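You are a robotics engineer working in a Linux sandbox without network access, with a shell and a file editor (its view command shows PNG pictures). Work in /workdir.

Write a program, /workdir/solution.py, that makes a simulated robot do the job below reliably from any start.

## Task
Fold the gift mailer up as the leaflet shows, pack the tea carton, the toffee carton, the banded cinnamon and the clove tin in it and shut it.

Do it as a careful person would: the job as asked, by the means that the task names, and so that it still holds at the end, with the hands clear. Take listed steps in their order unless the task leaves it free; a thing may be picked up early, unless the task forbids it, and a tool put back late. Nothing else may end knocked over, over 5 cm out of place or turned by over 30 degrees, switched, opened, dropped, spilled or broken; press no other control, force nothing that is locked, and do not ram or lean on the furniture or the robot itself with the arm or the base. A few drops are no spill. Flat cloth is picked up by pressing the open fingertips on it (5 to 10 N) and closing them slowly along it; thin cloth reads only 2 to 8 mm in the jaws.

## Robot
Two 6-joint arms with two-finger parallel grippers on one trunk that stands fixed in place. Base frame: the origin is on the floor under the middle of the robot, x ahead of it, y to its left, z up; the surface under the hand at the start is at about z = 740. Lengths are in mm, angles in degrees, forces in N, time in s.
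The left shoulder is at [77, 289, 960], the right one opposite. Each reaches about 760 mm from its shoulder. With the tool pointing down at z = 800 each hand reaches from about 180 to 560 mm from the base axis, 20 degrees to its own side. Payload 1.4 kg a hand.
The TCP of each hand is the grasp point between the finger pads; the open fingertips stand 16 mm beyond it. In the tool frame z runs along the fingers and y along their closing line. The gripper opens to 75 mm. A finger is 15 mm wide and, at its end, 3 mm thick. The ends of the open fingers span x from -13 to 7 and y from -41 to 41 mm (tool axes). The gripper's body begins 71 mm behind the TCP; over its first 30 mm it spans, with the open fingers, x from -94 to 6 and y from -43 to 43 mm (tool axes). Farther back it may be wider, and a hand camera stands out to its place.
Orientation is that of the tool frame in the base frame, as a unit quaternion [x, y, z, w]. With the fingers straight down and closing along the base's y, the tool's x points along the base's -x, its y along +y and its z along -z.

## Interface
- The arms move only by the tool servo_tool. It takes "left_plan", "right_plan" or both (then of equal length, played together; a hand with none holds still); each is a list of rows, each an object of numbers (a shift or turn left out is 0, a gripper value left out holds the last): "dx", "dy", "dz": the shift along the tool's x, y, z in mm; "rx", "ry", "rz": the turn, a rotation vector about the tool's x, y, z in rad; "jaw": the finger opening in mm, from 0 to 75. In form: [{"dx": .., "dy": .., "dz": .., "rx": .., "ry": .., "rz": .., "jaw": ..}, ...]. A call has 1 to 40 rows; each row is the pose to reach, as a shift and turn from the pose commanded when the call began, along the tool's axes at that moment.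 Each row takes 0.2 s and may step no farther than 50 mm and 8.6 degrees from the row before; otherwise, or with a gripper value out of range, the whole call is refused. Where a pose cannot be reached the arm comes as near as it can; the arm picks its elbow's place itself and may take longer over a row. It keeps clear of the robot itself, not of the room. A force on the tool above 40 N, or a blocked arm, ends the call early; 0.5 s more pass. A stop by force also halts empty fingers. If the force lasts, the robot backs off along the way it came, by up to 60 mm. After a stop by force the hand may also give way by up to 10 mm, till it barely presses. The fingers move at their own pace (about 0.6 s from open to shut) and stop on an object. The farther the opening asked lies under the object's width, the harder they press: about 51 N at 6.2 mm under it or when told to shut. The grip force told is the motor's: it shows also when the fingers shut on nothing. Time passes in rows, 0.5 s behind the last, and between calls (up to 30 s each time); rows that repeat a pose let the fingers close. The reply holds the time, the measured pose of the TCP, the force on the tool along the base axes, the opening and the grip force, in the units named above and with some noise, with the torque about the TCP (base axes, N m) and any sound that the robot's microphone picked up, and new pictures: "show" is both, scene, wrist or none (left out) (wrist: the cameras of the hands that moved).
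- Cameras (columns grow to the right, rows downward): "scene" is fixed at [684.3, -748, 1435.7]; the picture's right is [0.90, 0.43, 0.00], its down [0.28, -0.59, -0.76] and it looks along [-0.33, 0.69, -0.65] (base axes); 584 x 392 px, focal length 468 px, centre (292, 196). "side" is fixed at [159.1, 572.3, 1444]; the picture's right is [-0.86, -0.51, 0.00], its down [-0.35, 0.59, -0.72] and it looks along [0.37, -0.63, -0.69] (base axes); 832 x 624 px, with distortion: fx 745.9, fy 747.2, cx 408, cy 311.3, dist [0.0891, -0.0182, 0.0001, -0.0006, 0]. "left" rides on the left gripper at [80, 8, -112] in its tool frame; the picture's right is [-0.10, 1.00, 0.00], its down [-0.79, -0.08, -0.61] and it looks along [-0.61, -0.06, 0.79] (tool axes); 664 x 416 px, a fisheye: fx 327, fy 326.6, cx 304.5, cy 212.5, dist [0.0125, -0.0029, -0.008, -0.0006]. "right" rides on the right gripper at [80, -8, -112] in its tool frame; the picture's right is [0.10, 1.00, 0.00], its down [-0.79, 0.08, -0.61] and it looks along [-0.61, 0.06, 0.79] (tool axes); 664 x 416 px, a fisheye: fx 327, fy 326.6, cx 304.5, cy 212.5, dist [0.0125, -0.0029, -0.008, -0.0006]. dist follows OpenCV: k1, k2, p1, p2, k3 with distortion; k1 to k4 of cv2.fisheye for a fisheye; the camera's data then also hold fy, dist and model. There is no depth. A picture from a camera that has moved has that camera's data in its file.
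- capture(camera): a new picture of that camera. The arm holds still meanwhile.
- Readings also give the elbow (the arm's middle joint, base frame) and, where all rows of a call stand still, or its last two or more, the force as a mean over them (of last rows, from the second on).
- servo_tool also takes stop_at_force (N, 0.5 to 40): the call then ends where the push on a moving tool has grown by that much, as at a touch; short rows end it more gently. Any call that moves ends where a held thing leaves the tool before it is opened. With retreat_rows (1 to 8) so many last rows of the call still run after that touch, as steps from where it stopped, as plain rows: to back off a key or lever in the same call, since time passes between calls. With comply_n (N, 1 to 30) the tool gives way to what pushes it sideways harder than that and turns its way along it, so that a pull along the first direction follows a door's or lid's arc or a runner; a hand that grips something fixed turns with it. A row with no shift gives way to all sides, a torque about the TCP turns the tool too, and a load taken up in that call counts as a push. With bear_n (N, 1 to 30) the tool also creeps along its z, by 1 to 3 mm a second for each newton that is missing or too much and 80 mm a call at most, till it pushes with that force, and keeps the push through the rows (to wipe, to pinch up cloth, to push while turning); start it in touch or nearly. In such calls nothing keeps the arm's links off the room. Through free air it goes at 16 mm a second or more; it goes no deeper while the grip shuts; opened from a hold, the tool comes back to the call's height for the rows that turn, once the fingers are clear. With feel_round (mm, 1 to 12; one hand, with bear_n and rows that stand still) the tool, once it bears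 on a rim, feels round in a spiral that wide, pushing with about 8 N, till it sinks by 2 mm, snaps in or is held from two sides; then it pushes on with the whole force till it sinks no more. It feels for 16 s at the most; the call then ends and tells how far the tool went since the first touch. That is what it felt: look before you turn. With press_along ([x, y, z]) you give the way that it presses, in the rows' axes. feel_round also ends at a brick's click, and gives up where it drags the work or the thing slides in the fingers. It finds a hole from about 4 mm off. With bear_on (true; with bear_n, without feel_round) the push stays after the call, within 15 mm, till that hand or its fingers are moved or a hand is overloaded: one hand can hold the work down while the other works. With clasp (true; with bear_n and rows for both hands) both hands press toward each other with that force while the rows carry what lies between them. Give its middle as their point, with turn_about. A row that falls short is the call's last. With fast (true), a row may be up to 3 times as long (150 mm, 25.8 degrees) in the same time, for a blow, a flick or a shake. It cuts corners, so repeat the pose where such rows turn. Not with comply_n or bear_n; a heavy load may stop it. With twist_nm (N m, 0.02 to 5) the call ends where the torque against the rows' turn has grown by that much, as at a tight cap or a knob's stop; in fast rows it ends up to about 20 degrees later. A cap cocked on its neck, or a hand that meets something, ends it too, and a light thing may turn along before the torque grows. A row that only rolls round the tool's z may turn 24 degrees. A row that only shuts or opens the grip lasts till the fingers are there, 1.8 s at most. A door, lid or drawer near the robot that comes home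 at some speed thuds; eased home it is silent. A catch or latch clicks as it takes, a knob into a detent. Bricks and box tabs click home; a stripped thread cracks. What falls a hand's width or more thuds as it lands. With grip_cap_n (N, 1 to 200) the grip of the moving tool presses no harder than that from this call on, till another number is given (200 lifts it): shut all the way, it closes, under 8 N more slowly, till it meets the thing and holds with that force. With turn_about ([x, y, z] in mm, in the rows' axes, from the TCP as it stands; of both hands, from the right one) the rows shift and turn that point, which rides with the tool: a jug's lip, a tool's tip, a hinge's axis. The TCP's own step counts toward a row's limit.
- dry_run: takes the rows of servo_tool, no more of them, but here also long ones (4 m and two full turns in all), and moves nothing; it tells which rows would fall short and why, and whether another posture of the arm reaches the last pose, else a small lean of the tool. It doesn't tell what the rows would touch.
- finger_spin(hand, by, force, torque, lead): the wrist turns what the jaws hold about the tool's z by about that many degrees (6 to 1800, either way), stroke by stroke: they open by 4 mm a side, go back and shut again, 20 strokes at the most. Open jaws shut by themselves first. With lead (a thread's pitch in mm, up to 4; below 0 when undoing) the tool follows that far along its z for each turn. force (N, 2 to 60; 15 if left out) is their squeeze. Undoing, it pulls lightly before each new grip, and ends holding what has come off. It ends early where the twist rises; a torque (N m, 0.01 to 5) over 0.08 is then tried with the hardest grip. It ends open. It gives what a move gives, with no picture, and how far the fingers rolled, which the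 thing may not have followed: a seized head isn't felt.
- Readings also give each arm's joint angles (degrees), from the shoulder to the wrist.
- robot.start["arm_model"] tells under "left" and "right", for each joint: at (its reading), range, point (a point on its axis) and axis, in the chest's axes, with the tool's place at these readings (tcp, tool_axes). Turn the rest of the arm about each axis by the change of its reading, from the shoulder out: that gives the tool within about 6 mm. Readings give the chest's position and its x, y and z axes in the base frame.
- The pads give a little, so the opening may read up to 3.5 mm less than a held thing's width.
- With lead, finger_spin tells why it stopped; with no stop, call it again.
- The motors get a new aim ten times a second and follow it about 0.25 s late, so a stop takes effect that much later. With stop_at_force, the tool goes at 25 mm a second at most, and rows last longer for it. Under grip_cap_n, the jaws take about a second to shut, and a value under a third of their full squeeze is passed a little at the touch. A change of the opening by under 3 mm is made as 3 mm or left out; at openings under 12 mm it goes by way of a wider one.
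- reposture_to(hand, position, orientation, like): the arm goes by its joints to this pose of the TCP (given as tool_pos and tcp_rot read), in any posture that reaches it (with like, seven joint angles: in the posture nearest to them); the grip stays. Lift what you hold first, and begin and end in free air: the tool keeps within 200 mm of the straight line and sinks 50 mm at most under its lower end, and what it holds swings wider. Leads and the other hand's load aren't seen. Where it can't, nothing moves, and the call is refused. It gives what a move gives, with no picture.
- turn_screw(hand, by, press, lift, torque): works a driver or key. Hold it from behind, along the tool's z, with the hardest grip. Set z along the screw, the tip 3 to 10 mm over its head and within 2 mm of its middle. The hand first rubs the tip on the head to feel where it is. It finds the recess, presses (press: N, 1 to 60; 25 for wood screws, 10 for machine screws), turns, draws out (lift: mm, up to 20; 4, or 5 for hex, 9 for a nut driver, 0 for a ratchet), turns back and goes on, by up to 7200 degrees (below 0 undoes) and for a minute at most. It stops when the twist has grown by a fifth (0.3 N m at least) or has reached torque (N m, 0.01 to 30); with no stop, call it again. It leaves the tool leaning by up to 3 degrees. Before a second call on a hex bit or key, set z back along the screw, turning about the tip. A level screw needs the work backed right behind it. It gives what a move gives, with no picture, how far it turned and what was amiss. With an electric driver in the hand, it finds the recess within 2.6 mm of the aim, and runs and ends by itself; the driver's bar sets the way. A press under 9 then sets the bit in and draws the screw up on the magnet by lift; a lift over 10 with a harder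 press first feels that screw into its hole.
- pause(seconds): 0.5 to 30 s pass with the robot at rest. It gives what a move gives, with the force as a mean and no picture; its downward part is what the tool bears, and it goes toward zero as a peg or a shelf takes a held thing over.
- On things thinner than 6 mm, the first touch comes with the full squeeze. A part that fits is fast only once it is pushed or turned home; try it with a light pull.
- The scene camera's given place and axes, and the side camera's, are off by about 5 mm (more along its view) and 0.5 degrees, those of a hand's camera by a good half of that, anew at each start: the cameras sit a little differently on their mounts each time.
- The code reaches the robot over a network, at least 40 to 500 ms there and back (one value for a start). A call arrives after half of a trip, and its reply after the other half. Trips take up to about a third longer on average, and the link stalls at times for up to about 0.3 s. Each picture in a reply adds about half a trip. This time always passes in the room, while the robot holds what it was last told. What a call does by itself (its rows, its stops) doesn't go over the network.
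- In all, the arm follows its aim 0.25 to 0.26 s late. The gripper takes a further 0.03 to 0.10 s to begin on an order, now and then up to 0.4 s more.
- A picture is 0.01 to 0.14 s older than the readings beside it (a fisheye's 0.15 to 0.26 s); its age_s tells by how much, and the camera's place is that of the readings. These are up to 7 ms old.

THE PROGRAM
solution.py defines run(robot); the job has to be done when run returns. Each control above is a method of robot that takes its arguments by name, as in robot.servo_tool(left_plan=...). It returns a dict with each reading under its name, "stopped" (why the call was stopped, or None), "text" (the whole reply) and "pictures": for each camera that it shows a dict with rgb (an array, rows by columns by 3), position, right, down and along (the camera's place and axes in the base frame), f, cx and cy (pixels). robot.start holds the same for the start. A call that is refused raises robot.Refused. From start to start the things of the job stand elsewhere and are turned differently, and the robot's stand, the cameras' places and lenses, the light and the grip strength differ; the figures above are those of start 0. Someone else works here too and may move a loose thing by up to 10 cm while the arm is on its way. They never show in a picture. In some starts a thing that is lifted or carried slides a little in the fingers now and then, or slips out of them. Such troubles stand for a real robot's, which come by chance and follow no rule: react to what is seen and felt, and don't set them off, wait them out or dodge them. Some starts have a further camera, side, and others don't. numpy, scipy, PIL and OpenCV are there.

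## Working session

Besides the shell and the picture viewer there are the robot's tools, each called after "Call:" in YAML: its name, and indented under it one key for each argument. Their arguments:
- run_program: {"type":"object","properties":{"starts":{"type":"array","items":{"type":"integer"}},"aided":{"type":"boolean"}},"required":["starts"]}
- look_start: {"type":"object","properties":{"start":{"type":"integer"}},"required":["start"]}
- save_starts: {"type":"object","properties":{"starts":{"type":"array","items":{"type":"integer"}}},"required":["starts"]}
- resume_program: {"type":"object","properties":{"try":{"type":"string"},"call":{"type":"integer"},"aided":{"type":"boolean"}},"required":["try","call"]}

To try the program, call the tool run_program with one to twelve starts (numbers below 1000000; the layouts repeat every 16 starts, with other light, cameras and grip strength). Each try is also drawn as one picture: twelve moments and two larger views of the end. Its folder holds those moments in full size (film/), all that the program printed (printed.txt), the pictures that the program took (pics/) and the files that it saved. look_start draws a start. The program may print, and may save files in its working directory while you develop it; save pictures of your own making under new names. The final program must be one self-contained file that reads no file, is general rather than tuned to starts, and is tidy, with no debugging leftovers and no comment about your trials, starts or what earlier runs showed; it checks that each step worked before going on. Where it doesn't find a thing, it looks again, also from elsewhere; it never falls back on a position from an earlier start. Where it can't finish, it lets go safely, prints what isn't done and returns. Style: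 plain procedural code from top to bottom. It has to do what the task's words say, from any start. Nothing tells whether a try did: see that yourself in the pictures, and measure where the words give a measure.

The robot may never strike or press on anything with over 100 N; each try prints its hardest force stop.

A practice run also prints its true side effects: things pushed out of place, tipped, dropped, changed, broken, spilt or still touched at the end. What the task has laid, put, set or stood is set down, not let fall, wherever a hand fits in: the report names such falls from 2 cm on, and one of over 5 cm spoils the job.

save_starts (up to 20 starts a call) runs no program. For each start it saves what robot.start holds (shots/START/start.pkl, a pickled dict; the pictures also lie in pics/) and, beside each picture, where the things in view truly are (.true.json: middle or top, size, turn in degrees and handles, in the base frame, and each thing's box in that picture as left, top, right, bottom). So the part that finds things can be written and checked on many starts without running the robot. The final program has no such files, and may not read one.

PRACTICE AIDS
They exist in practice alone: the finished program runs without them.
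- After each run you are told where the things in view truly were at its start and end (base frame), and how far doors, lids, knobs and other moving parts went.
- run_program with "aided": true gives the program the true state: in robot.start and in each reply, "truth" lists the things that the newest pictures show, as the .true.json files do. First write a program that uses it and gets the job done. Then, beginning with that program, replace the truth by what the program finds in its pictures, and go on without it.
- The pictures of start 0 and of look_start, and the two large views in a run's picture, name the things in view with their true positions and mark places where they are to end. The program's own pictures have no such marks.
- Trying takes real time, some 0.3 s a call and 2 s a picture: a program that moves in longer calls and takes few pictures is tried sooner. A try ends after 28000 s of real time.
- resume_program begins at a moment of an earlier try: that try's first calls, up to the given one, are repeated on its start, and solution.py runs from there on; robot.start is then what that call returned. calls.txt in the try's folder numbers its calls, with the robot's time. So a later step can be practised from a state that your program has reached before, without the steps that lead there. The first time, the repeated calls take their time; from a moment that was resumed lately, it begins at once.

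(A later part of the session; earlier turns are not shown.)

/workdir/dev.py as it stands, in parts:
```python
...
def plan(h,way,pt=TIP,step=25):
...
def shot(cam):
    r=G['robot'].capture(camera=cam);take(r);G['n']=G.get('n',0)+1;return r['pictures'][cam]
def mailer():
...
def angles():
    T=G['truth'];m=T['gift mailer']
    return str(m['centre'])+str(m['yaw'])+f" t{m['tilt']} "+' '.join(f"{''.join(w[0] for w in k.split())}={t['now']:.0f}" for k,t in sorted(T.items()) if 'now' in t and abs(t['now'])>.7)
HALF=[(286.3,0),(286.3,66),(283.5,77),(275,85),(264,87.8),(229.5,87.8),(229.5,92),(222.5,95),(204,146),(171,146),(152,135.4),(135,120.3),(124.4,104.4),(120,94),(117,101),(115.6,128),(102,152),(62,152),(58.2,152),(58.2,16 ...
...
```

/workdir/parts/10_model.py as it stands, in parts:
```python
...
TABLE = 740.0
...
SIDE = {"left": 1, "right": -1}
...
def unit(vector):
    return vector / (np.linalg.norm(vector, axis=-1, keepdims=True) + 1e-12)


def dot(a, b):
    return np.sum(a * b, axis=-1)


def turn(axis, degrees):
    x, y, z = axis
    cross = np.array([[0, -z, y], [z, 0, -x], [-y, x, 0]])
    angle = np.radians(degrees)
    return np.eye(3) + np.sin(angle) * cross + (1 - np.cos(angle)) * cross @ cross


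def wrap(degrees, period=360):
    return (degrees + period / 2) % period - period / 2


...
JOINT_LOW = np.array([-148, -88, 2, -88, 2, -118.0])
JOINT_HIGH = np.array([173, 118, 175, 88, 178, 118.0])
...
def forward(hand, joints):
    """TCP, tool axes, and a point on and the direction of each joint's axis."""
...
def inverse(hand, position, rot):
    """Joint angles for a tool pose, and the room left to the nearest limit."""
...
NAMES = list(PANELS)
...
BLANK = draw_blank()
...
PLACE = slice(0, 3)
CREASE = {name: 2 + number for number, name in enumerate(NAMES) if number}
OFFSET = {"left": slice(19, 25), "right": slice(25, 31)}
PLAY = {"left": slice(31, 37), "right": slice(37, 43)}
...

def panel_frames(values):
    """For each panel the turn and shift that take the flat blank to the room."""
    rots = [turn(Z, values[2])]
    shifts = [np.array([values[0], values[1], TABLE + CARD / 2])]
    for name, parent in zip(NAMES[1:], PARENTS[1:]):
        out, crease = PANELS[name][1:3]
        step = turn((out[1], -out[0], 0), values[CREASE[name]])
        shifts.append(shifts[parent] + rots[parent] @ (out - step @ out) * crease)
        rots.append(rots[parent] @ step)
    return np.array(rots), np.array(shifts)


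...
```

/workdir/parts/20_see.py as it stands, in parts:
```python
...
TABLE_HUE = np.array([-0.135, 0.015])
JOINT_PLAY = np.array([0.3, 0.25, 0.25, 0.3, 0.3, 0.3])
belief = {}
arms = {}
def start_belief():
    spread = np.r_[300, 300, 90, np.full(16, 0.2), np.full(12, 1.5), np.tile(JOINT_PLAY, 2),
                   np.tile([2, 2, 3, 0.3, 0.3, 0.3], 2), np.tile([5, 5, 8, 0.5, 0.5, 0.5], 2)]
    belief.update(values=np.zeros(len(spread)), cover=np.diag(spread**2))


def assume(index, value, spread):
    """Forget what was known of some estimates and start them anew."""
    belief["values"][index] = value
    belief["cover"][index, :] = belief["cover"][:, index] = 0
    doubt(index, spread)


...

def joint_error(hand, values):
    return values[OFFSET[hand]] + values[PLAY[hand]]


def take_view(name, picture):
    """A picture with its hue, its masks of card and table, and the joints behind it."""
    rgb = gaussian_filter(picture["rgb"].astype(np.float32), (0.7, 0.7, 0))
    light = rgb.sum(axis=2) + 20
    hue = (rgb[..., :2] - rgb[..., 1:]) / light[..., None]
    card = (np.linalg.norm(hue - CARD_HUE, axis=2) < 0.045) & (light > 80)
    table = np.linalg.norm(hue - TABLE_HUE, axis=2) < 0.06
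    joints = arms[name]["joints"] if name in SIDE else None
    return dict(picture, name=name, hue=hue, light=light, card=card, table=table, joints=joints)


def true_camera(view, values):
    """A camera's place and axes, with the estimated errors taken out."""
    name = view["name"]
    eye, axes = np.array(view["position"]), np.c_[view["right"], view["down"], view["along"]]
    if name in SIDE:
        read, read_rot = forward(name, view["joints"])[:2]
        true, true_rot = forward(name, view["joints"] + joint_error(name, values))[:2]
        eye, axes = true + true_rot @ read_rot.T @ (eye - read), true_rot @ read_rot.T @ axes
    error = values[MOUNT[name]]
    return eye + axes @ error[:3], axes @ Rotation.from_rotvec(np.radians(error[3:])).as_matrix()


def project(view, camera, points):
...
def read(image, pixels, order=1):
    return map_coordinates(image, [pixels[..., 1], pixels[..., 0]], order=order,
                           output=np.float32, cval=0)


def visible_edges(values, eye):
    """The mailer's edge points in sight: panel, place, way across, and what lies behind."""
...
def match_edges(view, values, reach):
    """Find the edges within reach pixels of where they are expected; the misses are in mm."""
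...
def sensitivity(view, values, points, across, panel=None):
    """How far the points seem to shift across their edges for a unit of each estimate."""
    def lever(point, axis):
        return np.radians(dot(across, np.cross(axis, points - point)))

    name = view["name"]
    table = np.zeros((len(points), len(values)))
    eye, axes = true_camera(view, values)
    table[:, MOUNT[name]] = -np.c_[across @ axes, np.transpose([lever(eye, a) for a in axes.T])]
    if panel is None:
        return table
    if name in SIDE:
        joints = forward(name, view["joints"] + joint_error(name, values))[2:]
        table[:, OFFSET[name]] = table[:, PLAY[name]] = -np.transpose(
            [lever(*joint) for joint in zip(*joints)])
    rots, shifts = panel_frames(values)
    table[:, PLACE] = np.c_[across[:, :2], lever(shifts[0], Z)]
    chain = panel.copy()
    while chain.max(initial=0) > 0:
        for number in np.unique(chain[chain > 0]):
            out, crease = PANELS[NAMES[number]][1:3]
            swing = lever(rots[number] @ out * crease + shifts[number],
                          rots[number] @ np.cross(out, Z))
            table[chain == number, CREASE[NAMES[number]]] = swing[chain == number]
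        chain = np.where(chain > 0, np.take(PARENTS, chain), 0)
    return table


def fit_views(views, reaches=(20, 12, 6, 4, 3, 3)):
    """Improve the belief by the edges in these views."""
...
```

Call:
run_program:
  starts: [4,20]
  aided: true

```text
start 4: the program crashed; ended at 2 s after 2 calls; force stops 0; side effects: none; picture: runs/017_start4/film.png
truly, at the start (base frame, mm): gift mailer middle [456.0, -7.0, 741.0], turned -88.0 degrees; tea carton middle [565.0, 373.0, 750.0], turned 68.0 degrees; gift mailer inside top [460.0, -7.0, 743.0], turned -88.0 degrees; toffee carton middle [311.0, 275.0, 749.0], turned 109.0 degrees; banded cinnamon middle [339.0, -291.0, 749.0], turned 128.0 degrees; clove tin middle [448.0, -308.0, 749.0], turned 89.0 degrees; gift mailer left front ear middle [364.0, 114.0, 741.0], turned to -0.0 degrees (shut 90.0, open 0.0); gift mailer left inner wall middle [447.0, 197.0, 741.0], turned to 0.0 degrees (shut 90.0, open 0.0); gift mailer left wall top middle [449.0, 163.0, 741.0], turned to 0.0 degrees (shut 90.0, open 0.0); gift mailer right front ear middle [375.0, -135.0, 741.0], turned to -0.0 degrees (shut 90.0, open 0.0); gift mailer left outer wall middle [450.0, 128.0, 741.0], turned to -0.0 degrees (shut 90.0, open 0.0); gift mailer front wall middle [368.0, -11.0, 741.0], turned to 0.0 degrees (shut 90.0, open 0.0); gift mailer right outer wall middle [462.0, -142.0, 741.0], turned to -0.0 degrees (shut 90.0, open 0.0); gift mailer right wall top middle [463.0, -176.0, 741.0], turned to 0.0 degrees (shut 90.0, open 0.0); gift mailer right inner wall middle [465.0, -211.0, 741.0], turned to 0.0 degrees (shut 90.0, open 0.0); gift mailer left back ear middle [537.0, 122.0, 741.0], turned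 to 0.0 degrees (shut 90.0, open 0.0)
truly, at the end (base frame, mm): gift mailer middle [456.0, -7.0, 741.0], turned -88.0 degrees; tea carton middle [565.0, 373.0, 750.0], turned 68.0 degrees; gift mailer inside top [460.0, -7.0, 743.0], turned -88.0 degrees; toffee carton middle [311.0, 275.0, 749.0], turned 109.0 degrees; banded cinnamon middle [339.0, -291.0, 749.0], turned 128.0 degrees; clove tin middle [448.0, -308.0, 749.0], turned 89.0 degrees; gift mailer right front ear middle [375.0, -135.0, 741.0], turned to -0.0 degrees (shut 90.0, open 0.0); gift mailer front wall middle [368.0, -11.0, 741.0], turned to 0.0 degrees (shut 90.0, open 0.0); gift mailer right outer wall middle [462.0, -142.0, 741.0], turned to -0.0 degrees (shut 90.0, open 0.0); gift mailer right wall top middle [463.0, -176.0, 741.0], turned to 0.0 degrees (shut 90.0, open 0.0); gift mailer right inner wall middle [465.0, -211.0, 741.0], turned to 0.0 degrees (shut 90.0, open 0.0); gift mailer right back ear middle [548.0, -128.0, 741.0], turned to 0.0 degrees (shut 90.0, open 0.0); gift mailer left front ear middle [364.0, 114.0, 741.0], turned to -0.0 degrees (shut 90.0, open 0.0); gift mailer left inner wall middle [447.0, 197.0, 741.0], turned to 0.0 degrees (shut 90.0, open 0.0); gift mailer back wall middle [544.0, -3.0, 741.0], turned to -0.0 degrees (shut 90.0, open 0.0); gift mailer left wall top middle [449.0, 163.0, 741.0], turned to 0.0 degrees (shut 90.0, open 0.0)
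truly, parts that move: gift mailer left front ear turns from 90 (shut) to 0 (open) degrees: -0 at the start, -0 to -0 on the way, -0 at the end; gift mailer left inner wall turns from 90 (shut) to 0 (open) degrees: 0 at the start, 0 to 0 on the way, 0 at the end; gift mailer left wall top turns from 90 (shut) to 0 (open) degrees: 0 at the start, 0 to 0 on the way, 0 at the end; gift mailer right front ear turns from 90 (shut) to 0 (open) degrees: -0 at the start, -0 to -0 on the way, -0 at the end; gift mailer left outer wall turns from 90 (shut) to 0 (open) degrees: -0 at the start, -0 to -0 on the way, -0 at the end; gift mailer front wall turns from 90 (shut) to 0 (open) degrees: 0 at the start, 0 to 0 on the way, 0 at the end; gift mailer right outer wall turns from 90 (shut) to 0 (open) degrees: -0 at the start, -0 to -0 on the way, -0 at the end; gift mailer right wall top turns from 90 (shut) to 0 (open) degrees: 0 at the start, 0 to 0 on the way, 0 at the end
Traceback (most recent call last):
  File "solution.py", line 15, in run
    go(h,(np.array([340,s*150,880.]),aim(-Z,np.array([-1.,0,0]))),step=45)
    ~~^^^^^^^^^^^^^^^^^^^^^^^^^^^^^^^^^^^^^^^^^^^^^^^^^^^^^^^^^^^^^^^^^^^^
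  File "/workdir/dev.py", line 68, in go
    Q=plan(h,way,pt,step);return send({h:Q+Q[-1:]*hold},{} if jaw is None else {h:jaw},**kw)
                                 ~~~~^^^^^^^^^^^^^^^^^^^^^^^^^^^^^^^^^^^^^^^^^^^^^^^^^^^^^^^
  File "/workdir/dev.py", line 49, in send
    r=G['robot'].servo_tool(**plans,**kw);take(r);G['n']=G.get('n',0)+1
Refused: row 1 steps farther than a row can; nothing moved

start 20: the program ran to its end; ended at 324 s after 128 calls; force stops 0; side effects: none; picture: runs/017_start20/film.png
truly, at the start (base frame, mm): gift mailer middle [456.0, -7.0, 741.0], turned -88.0 degrees; tea carton middle [565.0, 373.0, 750.0], turned 68.0 degrees; gift mailer inside top [460.0, -7.0, 743.0], turned -88.0 degrees; toffee carton middle [311.0, 275.0, 749.0], turned 109.0 degrees; banded cinnamon middle [339.0, -291.0, 749.0], turned 128.0 degrees; clove tin middle [448.0, -308.0, 749.0], turned 89.0 degrees; gift mailer right front ear middle [375.0, -135.0, 741.0], turned to -0.0 degrees (shut 90.0, open 0.0); gift mailer front wall middle [368.0, -11.0, 741.0], turned to 0.0 degrees (shut 90.0, open 0.0); gift mailer right outer wall middle [462.0, -142.0, 741.0], turned to -0.0 degrees (shut 90.0, open 0.0); gift mailer left front ear middle [364.0, 114.0, 741.0], turned to -0.0 degrees (shut 90.0, open 0.0); gift mailer right wall top middle [463.0, -176.0, 741.0], turned to 0.0 degrees (shut 90.0, open 0.0); gift mailer right inner wall middle [465.0, -211.0, 741.0], turned to 0.0 degrees (shut 90.0, open 0.0); gift mailer left outer wall middle [450.0, 128.0, 741.0], turned to -0.0 degrees (shut 90.0, open 0.0); gift mailer left wall top middle [449.0, 163.0, 741.0], turned to 0.0 degrees (shut 90.0, open 0.0); gift mailer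 left inner wall middle [447.0, 197.0, 741.0], turned to 0.0 degrees (shut 90.0, open 0.0); gift mailer right back ear middle [548.0, -128.0, 741.0], turned to 0.0 degrees (shut 90.0, open 0.0)
truly, at the end (base frame, mm): gift mailer middle [456.0, -7.0, 741.0], turned -88.0 degrees; tea carton middle [565.0, 373.0, 750.0], turned 68.0 degrees; gift mailer inside top [460.0, -7.0, 743.0], turned -88.0 degrees; toffee carton middle [311.0, 275.0, 749.0], turned 109.0 degrees; banded cinnamon middle [339.0, -291.0, 749.0], turned 128.0 degrees; clove tin middle [448.0, -308.0, 749.0], turned 89.0 degrees; gift mailer right inner wall middle [465.0, -211.0, 741.0], turned to 0.0 degrees (shut 90.0, open 0.0); gift mailer right front ear middle [375.0, -135.0, 741.0], turned to -0.0 degrees (shut 90.0, open 0.0); gift mailer left inner wall middle [447.0, 197.0, 741.0], turned to 0.0 degrees (shut 90.0, open 0.0); gift mailer right wall top middle [463.0, -176.0, 741.0], turned to 0.0 degrees (shut 90.0, open 0.0); gift mailer left wall top middle [449.0, 163.0, 741.0], turned to 0.0 degrees (shut 90.0, open 0.0); gift mailer left front ear middle [364.0, 114.0, 741.0], turned to -0.0 degrees (shut 90.0, open 0.0); gift mailer right outer wall middle [462.0, -142.0, 741.0], turned to -0.0 degrees (shut 90.0, open 0.0); gift mailer left outer wall middle [450.0, 128.0, 741.0], turned to -0.0 degrees (shut 90.0, open 0.0)
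truly, parts that move: gift mailer right front ear turns from 90 (shut) to 0 (open) degrees: -0 at the start, -0 to -0 on the way, -0 at the end; gift mailer front wall turns from 90 (shut) to 0 (open) degrees: 0 at the start, 0 to 0 on the way, 0 at the end; gift mailer right outer wall turns from 90 (shut) to 0 (open) degrees: -0 at the start, -0 to -0 on the way, -0 at the end; gift mailer left front ear turns from 90 (shut) to 0 (open) degrees: -0 at the start, -0 to -0 on the way, -0 at the end; gift mailer right wall top turns from 90 (shut) to 0 (open) degrees: 0 at the start, 0 to 0 on the way, 0 at the end; gift mailer right inner wall turns from 90 (shut) to 0 (open) degrees: 0 at the start, 0 to 0 on the way, 0 at the end; gift mailer left outer wall turns from 90 (shut) to 0 (open) degrees: -0 at the start, -0 to -0 on the way, -0 at the end; gift mailer left wall top turns from 90 (shut) to 0 (open) degrees: 0 at the start, 0 to 0 on the way, 0 at the end
```

```bash
cd /workdir; cat runs/017*/log.txt | cut -c1-250 | head; ls -la runs/017*/data.pkl
```

```text
-rw-r--r-- 1 agent agent 49766618 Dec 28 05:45 runs/017_start20/data.pkl
```

```bash
cd /workdir && cat > L.py <<'E'
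import glob
for _f in sorted(glob.glob('/workdir/parts/[12]*.py')):exec(compile(open(_f).read(),_f,'exec'))
np.set_printoptions(precision=2,suppress=True,linewidth=200)
def overlay(view,reach=3):
    v=belief['values'];cam=true_camera(view,v);im=(255*(view['rgb'][...,::-1]/255.)**.8).astype(np.uint8).copy()
    pn,p,a,fr=visible_edges(v,cam[0])
    for q in project(view,cam,p):cv2.circle(im,tuple(np.int32(q*4+.5)),2,(0,0,255),-1,shift=2)
    pn,p,a,ms,ns,sc=match_edges(view,v,reach)
    for q,m in zip(project(view,cam,p),ms*sc):cv2.circle(im,tuple(np.int32(q*4+.5)),4,(0,255,0) if abs(m)<1.2 else (0,255,255),-1,shift=2)
    return im
def grid(ims,cols,f='/tmp/g.png',W=664):
    H=W*416//664;o=[]
    for im in ims:
        k=min(W/im.shape[1],H/im.shape[0]);im=cv2.resize(im,None,fx=k,fy=k,interpolation=cv2.INTER_AREA);c=np.zeros((H,W,3),np.uint8);c[:im.shape[0],:im.shape[1]]=im[:H,:W];o.append(c)
    while len(o)%cols:o.append(o[0]*0)
    cv2.imwrite(f,np.vstack([np.hstack(o[i:i+cols]) for i in range(0,len(o),cols)]))
E
cat > /tmp/a.py <<'E'
import sys,pickle,time;sys.path.insert(0,'/workdir')
from L import *
D=pickle.load(open('/workdir/runs/017_start20/data.pkl','rb'));out=[];ims=[]
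dq={'left':np.zeros(6),'right':np.zeros(6)}
for i,d in enumerate(D):
    h=d['h'];arms[h]=dict(joints=d['q']);start_belief();assume(PLACE,d['m'],.001)
    assume(OFFSET[h],dq[h],1.5);assume(MOUNT[h],0,.01)
    v=take_view(h,d['cam']);t=time.time();n,e=fit_views([v],(40,30,20,12,6,4,3,3))
    x=belief['values'];dq[h]=.5*dq[h]+.5*joint_error(h,x)
    out.append(dict(d,cam={k:w for k,w in d['cam'].items() if k!='rgb'},true=true_camera(v,x),n=n,e=e))
    if i%3==0:print(i,h,n,round(e,2),joint_error(h,x),d['sg'],round(time.time()-t,2))
    if i in(2,9,35,50):ims.append(overlay(v))
pickle.dump(out,open('/tmp/fit.pkl','wb'));grid(ims,2)
E
timeout 500 python3 /tmp/a.py
```

```text
0 right 223 0.67 [-0.02 -1.07  1.05 -0.29  0.06  1.28] [-1.  1. -1. -1. -1. -1.] 0.23
3 right 206 0.32 [ 0.2  -0.13  1.41 -1.42 -0.31  2.83] [ 1.  1. -1.  1.  1. -1.] 0.19
6 right 272 0.4 [ 0.2  -1.84  2.79 -2.23  0.35  2.11] [-1.  1.  1. -1. -1.  1.] 0.19
9 right 332 0.22 [-0.37 -2.08  3.06 -2.72 -0.13  1.99] [ 1. -1. -1. -1.  1. -1.] 0.21
12 right 281 0.28 [ 0.22 -1.08  2.9  -2.44 -0.21  2.16] [ 1. -1.  1. -1.  1.  1.] 0.21
15 right 305 0.26 [ 0.23 -2.17  3.36 -2.89 -0.06  2.08] [-1. -1.  1. -1. -1.  1.] 0.21
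18 right 346 0.26 [-0.63 -2.07  2.82 -2.08 -1.15  1.06] [ 1. -1.  1. -1.  1. -1.] 0.2
21 right 204 0.43 [ 0.53 -1.62  3.   -2.53 -0.64  2.07] [-1. -1.  1. -1.  1.  1.] 0.2
24 right 291 0.35 [ 0.23 -1.96  4.57 -3.18 -0.5   1.58] [-1. -1.  1. -1. -1. -1.] 0.2
27 right 238 0.26 [-0.16 -2.59  5.2  -3.59 -0.94  1.33] [-1. -1.  1. -1.  1. -1.] 0.19
30 left 152 0.39 [ 0.24  1.16 -0.29 -2.17 -2.48 -0.17] [ 1.  1. -1. -1. -1.  1.] 0.16
33 left 284 0.65 [ 1.09 -0.83  2.95 -5.21 -0.81  0.49] [ 1. -1. -1.  1.  1. -1.] 0.21
36 left 219 0.17 [ 0.78 -1.34  3.7  -6.08 -0.4  -0.94] [-1. -1.  1. -1. -1.  1.] 0.19
39 left 287 0.25 [ 0.6  -2.78  5.66 -8.3  -1.72  0.11] [ 1.  1. -1.  1.  1.  1.] 0.2
42 left 265 0.19 [ 0.8  -2.57  5.61 -7.91 -0.96 -0.11] [-1. -1.  1.  1. -1. -1.] 0.19
45 left 202 0.3 [ 0.49 -2.56  5.56 -7.46 -0.85 -0.11] [ 1.  1. -1.  1.  1. -1.] 0.17
48 left 192 0.71 [ 0.67 -2.61  6.66 -6.44 -1.15 -0.36] [ 1.  1. -1.  1.  1. -1.] 0.19
51 left 336 1.03 [ 0.56 -3.5   7.77 -6.54 -2.06 -0.93] [-1.  1. -1.  1. -1. -1.] 0.18
54 left 306 0.26 [ 0.93 -1.8   4.28 -7.03 -0.91  0.  ] [ 1.  1. -1. -1.  1. -1.] 0.17
57 left 273 0.22 [ 0.39 -2.69  5.88 -7.7  -0.69 -0.46] [ 1.  1.  1.  1. -1.  1.] 0.17
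```

View /tmp/g.png

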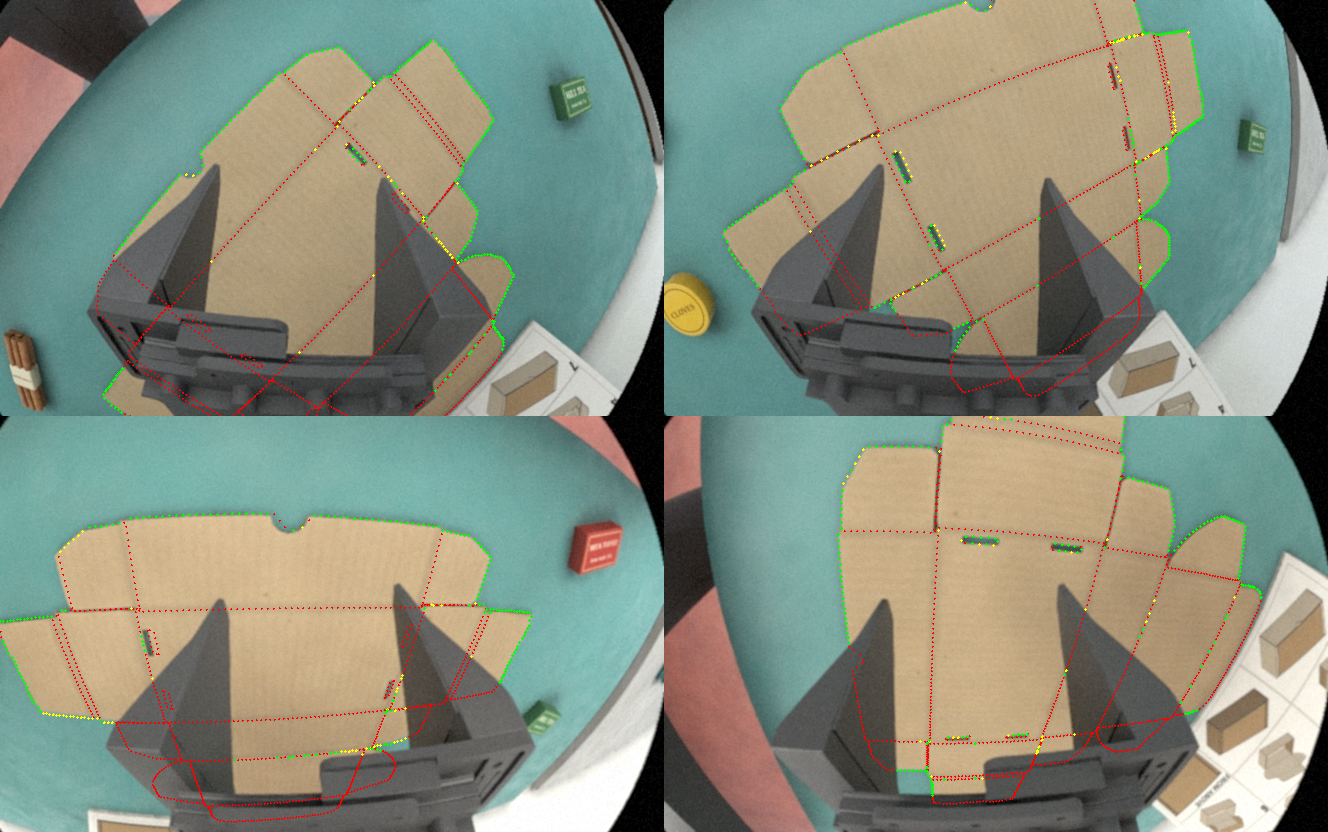

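```bash
cd /workdir && sed -i 's/assume(MOUNT\[h\],0,.01)/assume(MOUNT[h],0,np.array([30,30,30,5,5,5]))/; s/dq\[h\]=.5\*dq\[h\]+.5\*joint_error(h,x)/pass/; s/    if i%3==0:print.*/    if i%6==0:print(i,h,n,round(e,2))/' /tmp/a.py && timeout 500 python3 /tmp/a.py && cat > /tmp/b.py <<'E'
import sys,pickle;sys.path.insert(0,'/workdir')
from L import *
from scipy.optimize import least_squares
D=[d for d in pickle.load(open('/tmp/fit.pkl','rb')) if d['e']<.33 and d['n']>150];print(len(D))
def grav(h,q):
    p,R,ps,ax=forward(h,q);ms=[(1.4,(ps[1]+ps[2])/2,2),(1.0,(ps[2]+ps[3])/2,3),(.45,ps[4],4),(.4,ps[5],5),(.6,p-110*R[:,2]-38*R[:,0],6),(.08,p+R@[80,0,-112],6)]
    return np.array([sum(-9.81e-3*m*np.cross(ax[j],c-ps[j])[2] for m,c,k in ms if k>j) for j in range(6)])
for d in D:d['g']=grav(d['h'],d['q'])
def res(x,feat,show=False):
    o=[];k=len(feat)
    for d in D:
        h=d['h'];i=h=='left';y=x[3+i*(12+6*k):]
        dq=y[6:12]+sum(y[12+6*j:18+6*j]*f(d) for j,f in enumerate(feat))
        v=np.zeros(67);v[OFFSET[h]]=dq;v[MOUNT[h]]=y[:6]
        e,Aa=true_camera(dict(d['cam'],name=h,joints=d['q']),v)
        c=np.r_[d['m'][:2],0];Rz=turn(Z,x[2]);e2=Rz@(d['true'][0]-c)+c+[x[0],x[1],0];A2=Rz@d['true'][1]
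        tip=np.array([0,0,150.])
        o.append(np.r_[e+Aa@tip-e2-A2@tip,np.degrees(Rotation.from_matrix(Aa@A2.T).as_rotvec())*3])
    o=np.array(o)
    return o if show else np.r_[o.ravel(),x*.05,x[:2],x[2]*3]
F=dict(sg=lambda d:d['sg'],g=lambda d:d['g'],sgn=lambda d:np.where(np.abs(d['g'])>.03,np.sign(d['g']),0),sin=lambda d:np.sin(np.radians(d['q']-JOINT_ZERO)),cos=lambda d:np.cos(np.radians(d['q']-JOINT_ZERO)))
for names in([],['sg'],['g'],['sg','g'],['sg','g','sgn'],['sg','g','sgn','sin']):
    feat=[F[n] for n in names];k=len(feat)
    s=least_squares(res,np.zeros(3+2*(12+6*k)),args=(feat,),loss='soft_l1',max_nfev=12);o=res(s.x,feat,True)
    print(names,'rms',np.sqrt((o**2).mean(0)),'m',s.x[:3])
    if k in(0,3,4):print(s.x[3:].reshape(2,-1,6).transpose(1,0,2).reshape(-1,12))
E
timeout 550 python3 /tmp/b.py
```

```text
0 right 220 0.32
6 right 281 0.28
12 right 294 0.29
18 right 339 0.26
24 right 291 0.31
30 left 192 0.18
36 left 219 0.17
42 left 267 0.19
48 left 193 0.28
54 left 310 0.25
52
[] rms [1.23 1.41 1.39 0.58 0.77 0.66] m [10.83 -3.2  -0.32]
[[ 8.82  1.21 -0.71 -0.31 -1.96  1.56 11.32 -3.11  6.35 -0.83 -3.95  5.1 ]
 [-1.34  0.35 -0.27 -1.09 -0.76 -1.62  0.07 -0.34  0.83 -3.92 -1.52  4.93]]
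['sg'] rms [1.02 0.81 1.39 0.53 0.68 0.52] m [11.13 -4.64 -0.46]
['g'] rms [1.   1.31 1.2  0.61 0.58 0.63] m [10.89 -3.15 -0.35]
['sg', 'g'] rms [0.77 0.76 1.13 0.52 0.54 0.5 ] m [11.01 -4.17 -0.45]
['sg', 'g', 'sgn'] rms [0.78 0.74 1.14 0.53 0.54 0.47] m [11.07 -4.01 -0.45]
[[ 1.74 -0.03 -1.2  -0.36  0.07 -1.06  0.06 -3.24  6.37 -0.86 -0.58  0.86]
 [-1.44 -0.7   0.51 -1.01 -0.72  1.81  0.19 -0.15 -0.31 -3.8  -1.46 -0.41]
 [-0.19 -0.1  -0.04 -0.06 -0.13 -0.05 -0.16 -0.08 -0.09 -0.06 -0.09 -0.07]
 [ 0.    0.15 -0.29  0.9  -0.65  1.76  0.    0.01  0.25  0.16 -0.32  1.42]
 [-0.   -0.7   0.51 -0.04  0.1  -0.13  0.   -0.15 -0.31  0.02 -0.02  0.03]]
['sg', 'g', 'sgn', 'sin'] rms [0.63 0.55 1.15 0.55 0.59 0.41] m [ 8.86 -1.66 -0.18]
[[ 1.53  1.05 -2.84 -0.26  0.16 -1.09 -0.18 -2.45  4.6  -0.81 -0.54  0.89]
 [-0.83  0.06  0.8  -1.64 -0.68  2.    0.05  0.33  1.06 -4.57 -1.48 -0.24]
 [-0.18 -0.08 -0.04 -0.06 -0.12 -0.05 -0.15 -0.08 -0.06 -0.07 -0.08 -0.07]
 [ 0.   -0.07 -0.35  1.32  0.69  0.41  0.   -0.12 -0.07  0.95  0.79  0.22]
 [ 0.    0.06  0.8  -0.1   0.06 -0.16  0.    0.33  1.06  0.03 -0.09  0.07]
 [-0.42  1.3  -0.55 -0.13  0.64 -0.02  0.07 -0.26 -1.25  0.43  0.56 -0.08]]
```

```bash
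cd /workdir && python3 - <<'E'
s=open('/tmp/b.py').read()
s=s[:s.index('def res(')]+'''
import L
JP=JOINT_POINTS.copy();T0=TOOL_ZERO.copy()
def res(x,use,show=False):
    o=[]
    for d in D:
        h=d['h'];y=x[3:].reshape(2,-1)[int(h=='left')]*use
        v=np.zeros(67);v[MOUNT[h]]=y[:6]
        r0,R0=forward(h,d['q'])[:2]
        dq=y[6:12]-d['sg']*[.17,.08,.06,.06,.1,.06]+y[20:26]*d['g']
        p,R,ps,ax=forward(h,d['q']+dq)
        p=p+y[12:15]+y[15]*unit(ps[2]-ps[1])+y[16]*unit(ps[3]-ps[2])
        Q=Rotation.from_rotvec(np.radians(y[17:20])).as_matrix();p=ps[0]+Q@(p-ps[0]);R=Q@R
        c=d['cam'];e=p+R@R0.T@(c['position']-r0);Aa=R@R0.T@np.c_[c['right'],c['down'],c['along']]
        e,Aa=e+Aa@y[:3],Aa@Rotation.from_rotvec(np.radians(y[3:6])).as_matrix()
        c=np.r_[d['m'][:2],0];Rz=turn(Z,x[2]);e2=Rz@(d['true'][0]-c)+c+[x[0],x[1],0];A2=Rz@d['true'][1]
        tip=np.array([0,0,150.])
        o.append(np.r_[e+Aa@tip-e2-A2@tip,np.degrees(Rotation.from_matrix(Aa@A2.T).as_rotvec())*3])
    o=np.array(o)
    return o if show else np.r_[o.ravel(),x*.1,x[:2]*10,x[2]*10]
for name,ix in(('none',[]),('shift',[12,13,14]),('len',[15,16]),('g',list(range(20,26))),('all',list(range(12,26)))):
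    use=np.zeros(26);use[:12]=1;use[ix]=1
    s=least_squares(res,np.zeros(55),args=(use,),loss='soft_l1',max_nfev=12);o=res(s.x,use,True)
    print(name,'rms',np.sqrt((o**2).mean(0)),'m',s.x[:3]);print(s.x[3:].reshape(2,-1)[:,use>0])
'''
open('/tmp/c.py','w').write(s)
E
timeout 550 python3 /tmp/c.py
```

```text
52
none rms [2.03 1.17 1.49 0.66 0.82 0.56] m [ 5.87 -0.04 -0.12]
[[ 4.09  1.02 -2.48 -0.32 -0.45 -0.23 -0.75  0.08  0.54 -1.61 -0.68  1.15]
 [ 7.75 -3.13  4.11 -0.86 -3.03  3.87 -0.01 -1.21  2.86 -5.01 -1.48  3.52]]
shift rms [0.91 0.87 1.27 0.59 0.69 0.52] m [ 0.01 -0.    0.  ]
[[  1.69   0.49  -1.75  -0.35   0.18  -1.1   -0.91   0.8    0.16  -1.96  -0.7    1.97  -8.08   0.16   4.93]
 [ -0.    -3.1    6.14  -0.81  -0.67   0.92  -0.16  -0.2    0.03  -3.31  -1.52  -0.27 -13.84   2.23  -2.43]]
len rms [0.86 0.96 1.3  0.88 0.8  0.6 ] m [ 0.37 -0.01 -0.05]
[[ 1.69  1.9  -3.35 -0.3   0.31 -0.97 -0.37  0.26  0.73 -2.06 -0.57  2.49 -0.51 -4.77]
 [-0.42 -1.42  2.13 -0.87 -0.71  0.81  0.41 -0.16  0.95 -4.3  -1.43  0.14 -6.64 -5.8 ]]
g rms [1.88 1.13 1.34 0.67 0.74 0.52] m [ 4.81 -0.03 -0.14]
[[ 2.65  0.52 -2.09 -0.32 -0.1  -0.62 -0.63 -1.9   1.22 -1.72 -0.62  1.84  0.    0.15 -0.05  0.51 -0.07 -0.21]
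 [ 1.99 -3.4   4.85 -0.9  -1.19  1.59  0.08 -2.25  1.51 -5.08 -1.42  0.72  0.    0.06  0.37 -0.2  -0.29  2.53]]
all rms [0.42 0.62 0.56 0.45 0.35 0.29] m [-0.29 -0.   -0.01]
[[ 1.34  0.86 -2.72 -0.31  0.16 -0.73 -0.26 -0.05  0.74 -1.46 -1.29  2.07 -5.11  0.46 -0.97 -1.4  -1.16 -0.32 -1.13 -0.33 -0.    0.07 -0.1   0.71  0.48  0.09]
 [-0.22 -1.92  3.93 -0.79 -0.57  0.65  0.13 -1.    0.84 -3.5  -1.9  -0.15 -6.49  0.29 -2.2  -5.21 -3.27  0.38 -0.47 -0.01  0.    0.09 -0.14  0.54 -0.14  0.49]]
```

```bash
cd /workdir
python3 - <<'E'
s=open('parts/10_model.py').read()
a=s.index('OFFSET = {');b=s.index('def panel_frames')
s=s[:a]+'''BUILD = {"left": slice(19, 32), "right": slice(32, 45)}
PLAY = {"left": slice(45, 51), "right": slice(51, 57)}
MOUNT = {"left": slice(57, 63), "right": slice(63, 69), "scene": slice(69, 75),
         "side": slice(75, 81)}


'''+s[b:]
open('parts/10_model.py','w').write(s)
s=open('parts/20_see.py').read()
s=s.replace("JOINT_PLAY = np.array([0.3, 0.25, 0.25, 0.3, 0.3, 0.3])","JOINT_PLAY = np.array([0.1, 0.12, 0.12, 0.25, 0.25, 0.25])\nBACKLASH = np.array([0.17, 0.08, 0.06, 0.06, 0.1, 0.06])")
s=s.replace("""    spread = np.r_[300, 300, 90, np.full(16, 0.2), np.full(12, 1.5), np.tile(JOINT_PLAY, 2),
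""","""    build = [1, 1.5, 1.5, 2.5, 1.5, 1.5, 5, 5, 5, 3, 3, 0.7, 0.7]
    spread = np.r_[300, 300, 90, np.full(16, 0.2), build, build, JOINT_PLAY, JOINT_PLAY,
""")
a=s.index('def joint_error');b=s.index('def take_view')
s=s[:a]+'''def true_tool(hand, joints, values):
    """Where the tool really is: the joints' zeros, the arm's seat and its links are all off."""
    error = values[BUILD[hand]]
    position, rot, points, axes = forward(hand, joints + error[:6] + values[PLAY[hand]])
    slides = np.vstack([X, Y, Z, unit(points[2] - points[1]), unit(points[3] - points[2])])
    seat = turn(X, error[11]) @ turn(Y, error[12])
    position = points[0] + seat @ (position + error[6:11] @ slides - points[0])
    return position, seat @ rot, points, axes, slides


'''+s[b:]
s=s.replace('''    joints = arms[name]["joints"] if name in SIDE else None
    return dict(picture, name=name, hue=hue, light=light, card=card, table=table, joints=joints)
''','''    view = dict(picture, name=name, hue=hue, light=light, card=card, table=table)
    if name in SIDE:
        arm = arms[name]
        view.update(read=forward(name, arm["read"]), joints=arm["read"] - arm["way"] * BACKLASH)
    return view
''')
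s=s.replace('''        read, read_rot = forward(name, view["joints"])[:2]
        true, true_rot = forward(name, view["joints"] + joint_error(name, values))[:2]
        eye, axes = true + true_rot @ read_rot.T @ (eye - read), true_rot @ read_rot.T @ axes
''','''        position, rot = true_tool(name, view["joints"], values)[:2]
        change = rot @ view["read"][1].T
        eye, axes = position + change @ (eye - view["read"][0]), change @ axes
''')
s=s.replace('''        joints = forward(name, view["joints"] + joint_error(name, values))[2:]
        table[:, OFFSET[name]] = table[:, PLAY[name]] = -np.transpose(
            [lever(*joint) for joint in zip(*joints)])
''','''        pivots, axes, slides = true_tool(name, view["joints"], values)[2:]
        table[:, PLAY[name]] = -np.transpose([lever(*joint) for joint in zip(pivots, axes)])
        table[:, BUILD[name]] = np.c_[table[:, PLAY[name]], -across @ slides.T,
                                      -lever(pivots[0], X), -lever(pivots[0], Y)]
''')
open('parts/20_see.py','w').write(s)
E
cat > parts/30_move.py <<'E'


# ------------------------------------------------------------------ moving
# The joints are soft, so a push is made by commanding each joint as much
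# beyond its place as its spring needs to give the torque.

STIFFNESS = np.radians([80, 80, 80, 10, 10, 10.0])
FRICTION = np.array([0.3, 0.85, 0.5, 0.55, 0.35, 0.45]) + BACKLASH
TIP = np.array([-1.5, 0, 16])
NO_FORCE = np.zeros(3)


class Trouble(Exception):
    """A step could not be done as planned."""


def note_readings(reply):
    for hand, arm in arms.items():
        if hand + "_joint angles" in reply:
            arm["read"] = np.delete(np.array(reply[hand + "_joint angles"], float), 2)
        if hand + "_grip_width" in reply:
            arm["width"] = reply[hand + "_grip_width"]


def rest_where_read(hand):
    arm = arms[hand]
    arm.update(sent=arm["read"], planned=arm["read"], way=np.zeros(6), force=NO_FORCE,
               torque=np.zeros(6))


def aim(along, camera_side):
    """Tool axes with the fingers along one way and the hand's camera toward another."""
    z = unit(along)
    x = unit(camera_side - z * dot(camera_side, z))
    return np.c_[x, np.cross(z, x), z]


def where(hand, point=TIP, which="read"):
    """The place of a point of the tool, and the tool's axes."""
    arm = arms[hand]
    joints = arm[which] - (arm["way"] * BACKLASH if which == "read" else 0)
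    position, rot = true_tool(hand, joints, belief["values"])[:2]
    return position + rot @ point, rot


def solve(hand, place, rot, point=TIP):
    """The joint readings that bring a point of the tool to a place, and the room left."""
    goal = position = place - rot @ point
    asked = rot
    for _ in range(3):
        got, got_rot = true_tool(hand, inverse(hand, position, asked)[0], belief["values"])[:2]
        position, asked = position + goal - got, rot @ got_rot.T @ asked
    return inverse(hand, position, asked)


def command(hand, joints, force=NO_FORCE, point=TIP):
    """What to send so that the arm rests at these joints and pushes with this force."""
    arm = arms[hand]
    position, rot, pivots, axes = forward(hand, joints)
    torque = np.cross(axes, position + rot @ point - pivots) @ force / 1000
    way = np.clip(arm["way"] + (joints - arm["planned"]) / 0.1, -1, 1)
    arm.update(planned=joints, way=way, force=force, torque=torque)
    return np.clip(joints + way * FRICTION + torque / STIFFNESS, JOINT_LOW + 0.5, JOINT_HIGH - 0.5)


def path(hand, *stops, point=TIP, step=25):
    """Commands for straight moves through stops of (place, axes) or (place, axes, force)."""
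    legs = []
    place, rot = where(hand, point, "planned")
    force = arms[hand]["force"]
    for stop in stops:
        goal, goal_rot, goal_force = (*stop, NO_FORCE)[:3]
        swing = Rotation.from_matrix(goal_rot @ rot.T).as_rotvec()
        count = 1 + int(max(np.linalg.norm(goal - place) / step, np.linalg.norm(swing) / 0.09,
                            np.linalg.norm(goal_force - force) / 2.5))
        for part in np.arange(1, count + 1) / count:
            joints, room = solve(hand, place + (goal - place) * part,
                                 Rotation.from_rotvec(swing * part).as_matrix() @ rot, point)
            if room < 0.5:
                raise Trouble(f"the {hand} hand cannot reach {np.round(goal)}")
            legs.append((joints, force + (goal_force - force) * part))
        place, rot, force = goal, goal_rot, goal_force
    return [command(hand, joints, force, point) for joints, force in legs]


def swing_path(hand, joints):
    """Commands that take the arm by its joints to another posture."""
    start = arms[hand]["planned"]
    count = 1 + int(np.abs(joints - start).max() / 6)
    return [command(hand, start + (joints - start) * part)
            for part in np.arange(1, count + 1) / count]


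def gap(hand, start, end):
    """The shift and turn between two commands, along the tool's axes at the first."""
    (a, a_rot), (b, b_rot) = forward(hand, start)[:2], forward(hand, end)[:2]
    return np.r_[a_rot.T @ (b - a), Rotation.from_matrix(a_rot.T @ b_rot).as_rotvec()]


def send(robot, plans, jaws=None, settle=1, **options):
    """Play each hand's commands together, in rows that are short enough."""
    count = max(len(plan) for plan in plans.values()) + settle
    rows = [{hand: arms[hand]["sent"] for hand in plans}]
    for number in range(count):
        last = rows[-1]
        row = {hand: plan[min(number, len(plan) - 1)] for hand, plan in plans.items()}
        gaps = np.array([gap(hand, last[hand], row[hand]) for hand in plans])
        parts = 1 + int(max(np.linalg.norm(gaps[:, :3], axis=1).max() / 42,
                            np.linalg.norm(gaps[:, 3:], axis=1).max() / 0.135))
        rows += [{hand: last[hand] + (row[hand] - last[hand]) * (part + 1) / parts
                  for hand in plans} for part in range(parts)]
    for first in range(1, len(rows), 40):
        calls = {}
        for hand in plans:
            arm = arms[hand]
            arm["jaw"] = (jaws or {}).get(hand, arm["jaw"])
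            calls[hand + "_plan"] = [
                dict(zip(("dx", "dy", "dz", "rx", "ry", "rz"),
                         gap(hand, arm["sent"], row[hand]).tolist()), jaw=float(arm["jaw"]))
                for row in rows[first:first + 40]]
            arm["sent"] = rows[first:first + 40][-1][hand]
        reply = robot.servo_tool(**calls, **options)
        note_readings(reply)
        if reply["stopped"] or "short" in reply["text"]:
            for hand in plans:
                rest_where_read(hand)
            raise Trouble(f"a move ended early ({reply['stopped'] or 'out of reach'})")


def move(robot, hand, *stops, point=TIP, step=25, jaw=None, **options):
    jaws = None if jaw is None else {hand: jaw}
    send(robot, {hand: path(hand, *stops, point=point, step=step)}, jaws, **options)


def set_jaws(robot, hand, jaw, cap=200):
    send(robot, {hand: [arms[hand]["sent"]] * 5}, {hand: jaw}, grip_cap_n=cap)
    return arms[hand]["width"]


def at(x, y, z):
    """A place in the mailer's axes, z counted from the table."""
    return np.r_[belief["values"][:2], TABLE] + toward(x, y, z)


def toward(x, y, z):
    return turn(Z, belief["values"][2]) @ (x, y, z)
E
cat > D.py <<'E'
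# dev harness: wraps the robot, logs, checks clearances, saves state
import glob,pickle,signal,time,os
for _f in sorted(glob.glob('/workdir/parts/[0-8]*.py')):exec(compile(open(_f).read(),_f,'exec'))
from scipy.ndimage import distance_transform_edt
from scipy.spatial import cKDTree
np.set_printoptions(precision=1,suppress=True,linewidth=200)
LOG=open('log.txt','w');T={};N={'calls':0,'pics':0,'clock':0}
def say(*a):print(*a,file=LOG,flush=True)
ALIAS={'front':'front wall','back':'back wall','tuck':'tuck flap','outer':'outer wall','top':'wall top','inner':'inner wall','wing':'lid wing'}
def tname(n):return 'gift mailer '+' '.join(n.split()[:-1]+[ALIAS.get(n.split()[-1],n.split()[-1])])
def short(n):return n if ' ' not in n else ''.join(w[0] for w in n.split())
def truth(est=False):
    if 'gift mailer' not in T:return 'est '+str(belief['values'][:3])+' '.join(f"{short(n)}={belief['values'][i]:.0f}" for n,i in CREASE.items() if abs(belief['values'][i])>1.5)
    m=T['gift mailer'];v=belief['values']
    s=f"[{m['centre'][0]:.0f} {m['centre'][1]:.0f} {wrap(m['yaw']+90):.0f}"+(f" t{m['tilt']}" if m['tilt'] else '')+']'+(str(v[:3]) if est else '')
    for n,i in CREASE.items():
        t=T.get(tname(n))
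        if t and (abs(t['now'])>1.5 or est and abs(v[i])>1.5):s+=f" {short(n)}={t['now']:.0f}"+('' if t['n']==N['calls'] else '?')+(f"/{v[i]:.0f}" if est else '')
    return s
def local(p):return turn(Z,-belief['values'][2])@(p-at(0,0,0))
def push(h,pt=TIP):
    a=arms[h];p,R,ps,ax=forward(h,a['read']);J=np.cross(ax,p+R@pt-ps)/1000;w=1/(FRICTION*STIFFNESS)
    return turn(Z,-belief['values'][2])@np.linalg.lstsq(J*w[:,None],(a['sent']-a['read']-.7*a['way']*FRICTION)*STIFFNESS*w,rcond=None)[0]
def rep(tag,h=None,pt=TIP):
    say(tag,*([h[0],local(where(h,pt)[0]),'F',push(h,pt),'w',arms[h]['width']] if h else []),truth())
DIST=[distance_transform_edt(BLANK[::2,::2]!=k).astype(np.float32) for k in range(len(NAMES))]
def cloud(h,q,jaw):
    P=[]
    for d in np.arange(0,88,7.):
        x0=np.interp(d,[0,56,66,87],[-8,-55,-85,-94]);t=np.interp(d,[0,25,76,87],[2.5,5,24,5])
        for x in np.linspace(x0,6,int((6-x0)/10)+2):
            P+=[(x,s*(jaw/2+y),16-d,0,d>20) for s in(1,-1) for y in(0,t)]
    P+=[(x,y,z,0,2) for x in np.linspace(-94,6,9) for y in np.linspace(-43,43,8) for z in(-71,-101)]
    P+=[(-44,0,z,33,2) for z in(-110,-130,-150,-170)]+[(90,8*SIDE[h],-122,22,3)]+[(x,0,-135,7,3) for x in(0,20,40,60)]
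    P=np.array(P,float);p,R,ps,ax,_=true_tool(h,q,belief['values']);W=np.c_[p+P[:,:3]@R.T,P[:,3:]]
    for a,b,r in((5,3,36),(3,2,32)):W=np.r_[W,[np.r_[ps[a]+(ps[b]-ps[a])*t,r,4] for t in np.linspace(0,1,5 if a==5 else 9)]]
    return W
PART=['tip','finger','body','cam','arm']
def clearance(h,q,jaw,values=None):
    W=cloud(h,q,jaw);W=W[W[:,4]>0];rots,sh=panel_frames(belief['values'] if values is None else values);out=[]
    for k,n in enumerate(NAMES):
        f=(W[:,:3]-sh[k])@rots[k];c=np.clip(np.round(f[:,:2]+300),0,599).astype(int)
        d=np.hypot(DIST[k][c[:,1],c[:,0]],f[:,2])-W[:,3]-1.4;i=d.argmin();out.append((d[i],PART[int(W[i,4])],n))
    d=W[:,2]-W[:,3]-TABLE;i=d.argmin();out.append((d[i],PART[int(W[i,4])],'table'))
    d=np.hypot(np.maximum(W[:,0]-130,0),np.maximum(np.abs(W[:,2]-878)-15,0))-W[:,3];i=d.argmin();out.append((d[i],PART[int(W[i,4])],'plate'))
    return out
def apart(ql,qr):
    a,b=cloud('left',ql,arms['left']['jaw']),cloud('right',qr,arms['right']['jaw'])
    return (np.linalg.norm(a[:,None,:3]-b[None,:,:3],axis=2)-a[:,None,3]-b[None,:,3]).min()
class Wrap:
    def __init__(s,r):s.r=r;s.start=r.start;s.Refused=r.Refused;s.note(r.start)
    def note(s,r):
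        N['clock']=r.get('clock',N['clock'])
        for t in r.get('truth',[]):T[t['name']]=dict(t,n=N['calls'])
        return r
    def __getattr__(s,k):
        def f(**kw):
            r=getattr(s.r,k)(**kw);N['calls']+=1
            if r['stopped'] or 'short' in r['text']:say('!!',k,r['stopped'],r['text'][:260].replace('\n',' '))
            return s.note(r)
        return f
def begin(robot,state=None,limit=900):
    signal.alarm(limit)
    if state:
        st=pickle.load(open(state if state[0]=='/' else glob.glob(f'/workdir/runs/{state}.pkl')[0],'rb'))
        arms.update(st[0]);belief.update(st[1]);T.update(st[2]);N.update(st[3])
        if len(st)>4 and 'room' in globals():room.update(st[4])
    robot=Wrap(robot)
    if not state:
        start_belief()
        for h in SIDE:arms[h]=dict(jaw=75.)
        note_readings(robot.start)
        for h in SIDE:rest_where_read(h)
    return robot
def save(name):
    pickle.dump((arms,belief,T,N,globals().get('room',{})),open(name+'.pkl','wb'));say('SAVED',name,'call',N['calls'],'t',N['clock'],truth(True))
def overlay(view,reach=3):
    v=belief['values'];cam=true_camera(view,v);im=(255*(view['rgb'][...,::-1]/255.)**.8).astype(np.uint8).copy()
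    pn,p,a,fr=visible_edges(v,cam[0])
    for q in project(view,cam,p):cv2.circle(im,tuple(np.int32(q*4+.5)),2,(0,0,255),-1,shift=2)
    pn,p,a,ms,ns,sc=match_edges(view,v,reach)
    for q,m in zip(project(view,cam,p),ms*sc):cv2.circle(im,tuple(np.int32(q*4+.5)),3,(0,255,0) if abs(m)<1.2 else (0,255,255),-1,shift=2)
    return im
_fit=fit_views
def fit_views(views,*a,**k):
    st=pickle.dumps((belief,arms,T));r=_fit(views,*a,**k)
    for v in views:
        if 'id' not in v:
            N['pics']+=1;v['id']=N['pics']
            pickle.dump(({k:w for k,w in v.items() if k not in('hue','light','card','table')},st),open(f"v{v['id']:03d}.pk",'wb'))
        cv2.imwrite(f"o{v['id']:03d}_{v['name']}.jpg",overlay(v))
    say('  fit',[f"{v['id']}{v['name'][:2]}" for v in views],r[0],round(r[1],2),truth(True));return r
def from_truth():
    m=T['gift mailer'];assume(PLACE,[*m['centre'][:2],wrap(m['yaw']+90)],np.array([3,3,1]))
E
cat > solution.py <<'E'
import sys; sys.path.insert(0,'/workdir')
from D import *
def look(robot,*names,reaches=(20,12,6,4,3,3)):
    vs=[]
    for n in names:
        r=robot.capture(camera=n);note_readings(r)
        if n in SIDE:assume(PLAY[n],0,JOINT_PLAY)
        vs.append(take_view(n,r['pictures'][n]))
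    fit_views(vs,reaches);return vs
def run(robot):
    robot=begin(robot,limit=400);from_truth()
    Rh={h:aim(toward(.35,-.25*s,-1),toward(-1,.5*s,0)) for h,s in SIDE.items()}
    for k,(u,v,z) in enumerate([(-20,140,130),(0,140,40)]):
        send(robot,{h:path(h,(at(u,v*s,z),Rh[h]),step=40) for h,s in SIDE.items()},dict(left=0,right=0))
        look(robot,'left','right',reaches=(40,30,20,12,6,4,3,3))
    save('a')
    P={h:at(0,140*s,3) for h,s in SIDE.items()}
    F=8
    send(robot,{h:path(h,(P[h],Rh[h]),(P[h],Rh[h],-F*Z),step=10) for h in SIDE});rep('dn','left');rep('dn','right')
    for d in(10,20,30,40,60,80):
        send(robot,{h:path(h,(P[h]-d*X,Rh[h],-F*Z),step=8) for h in SIDE});rep(d,'left');rep(d,'right')
    P={h:P[h]-80*X for h in SIDE};c=(P['left']+P['right'])/2
    for a in(5,10,15,20,25,0,-10,0):
        send(robot,{h:path(h,(c+turn(Z,a)@(P[h]-c),Rh[h],-F*Z),step=8) for h in SIDE});rep(a,'left');rep(a,'right')
E
```

```text
(no output)
```

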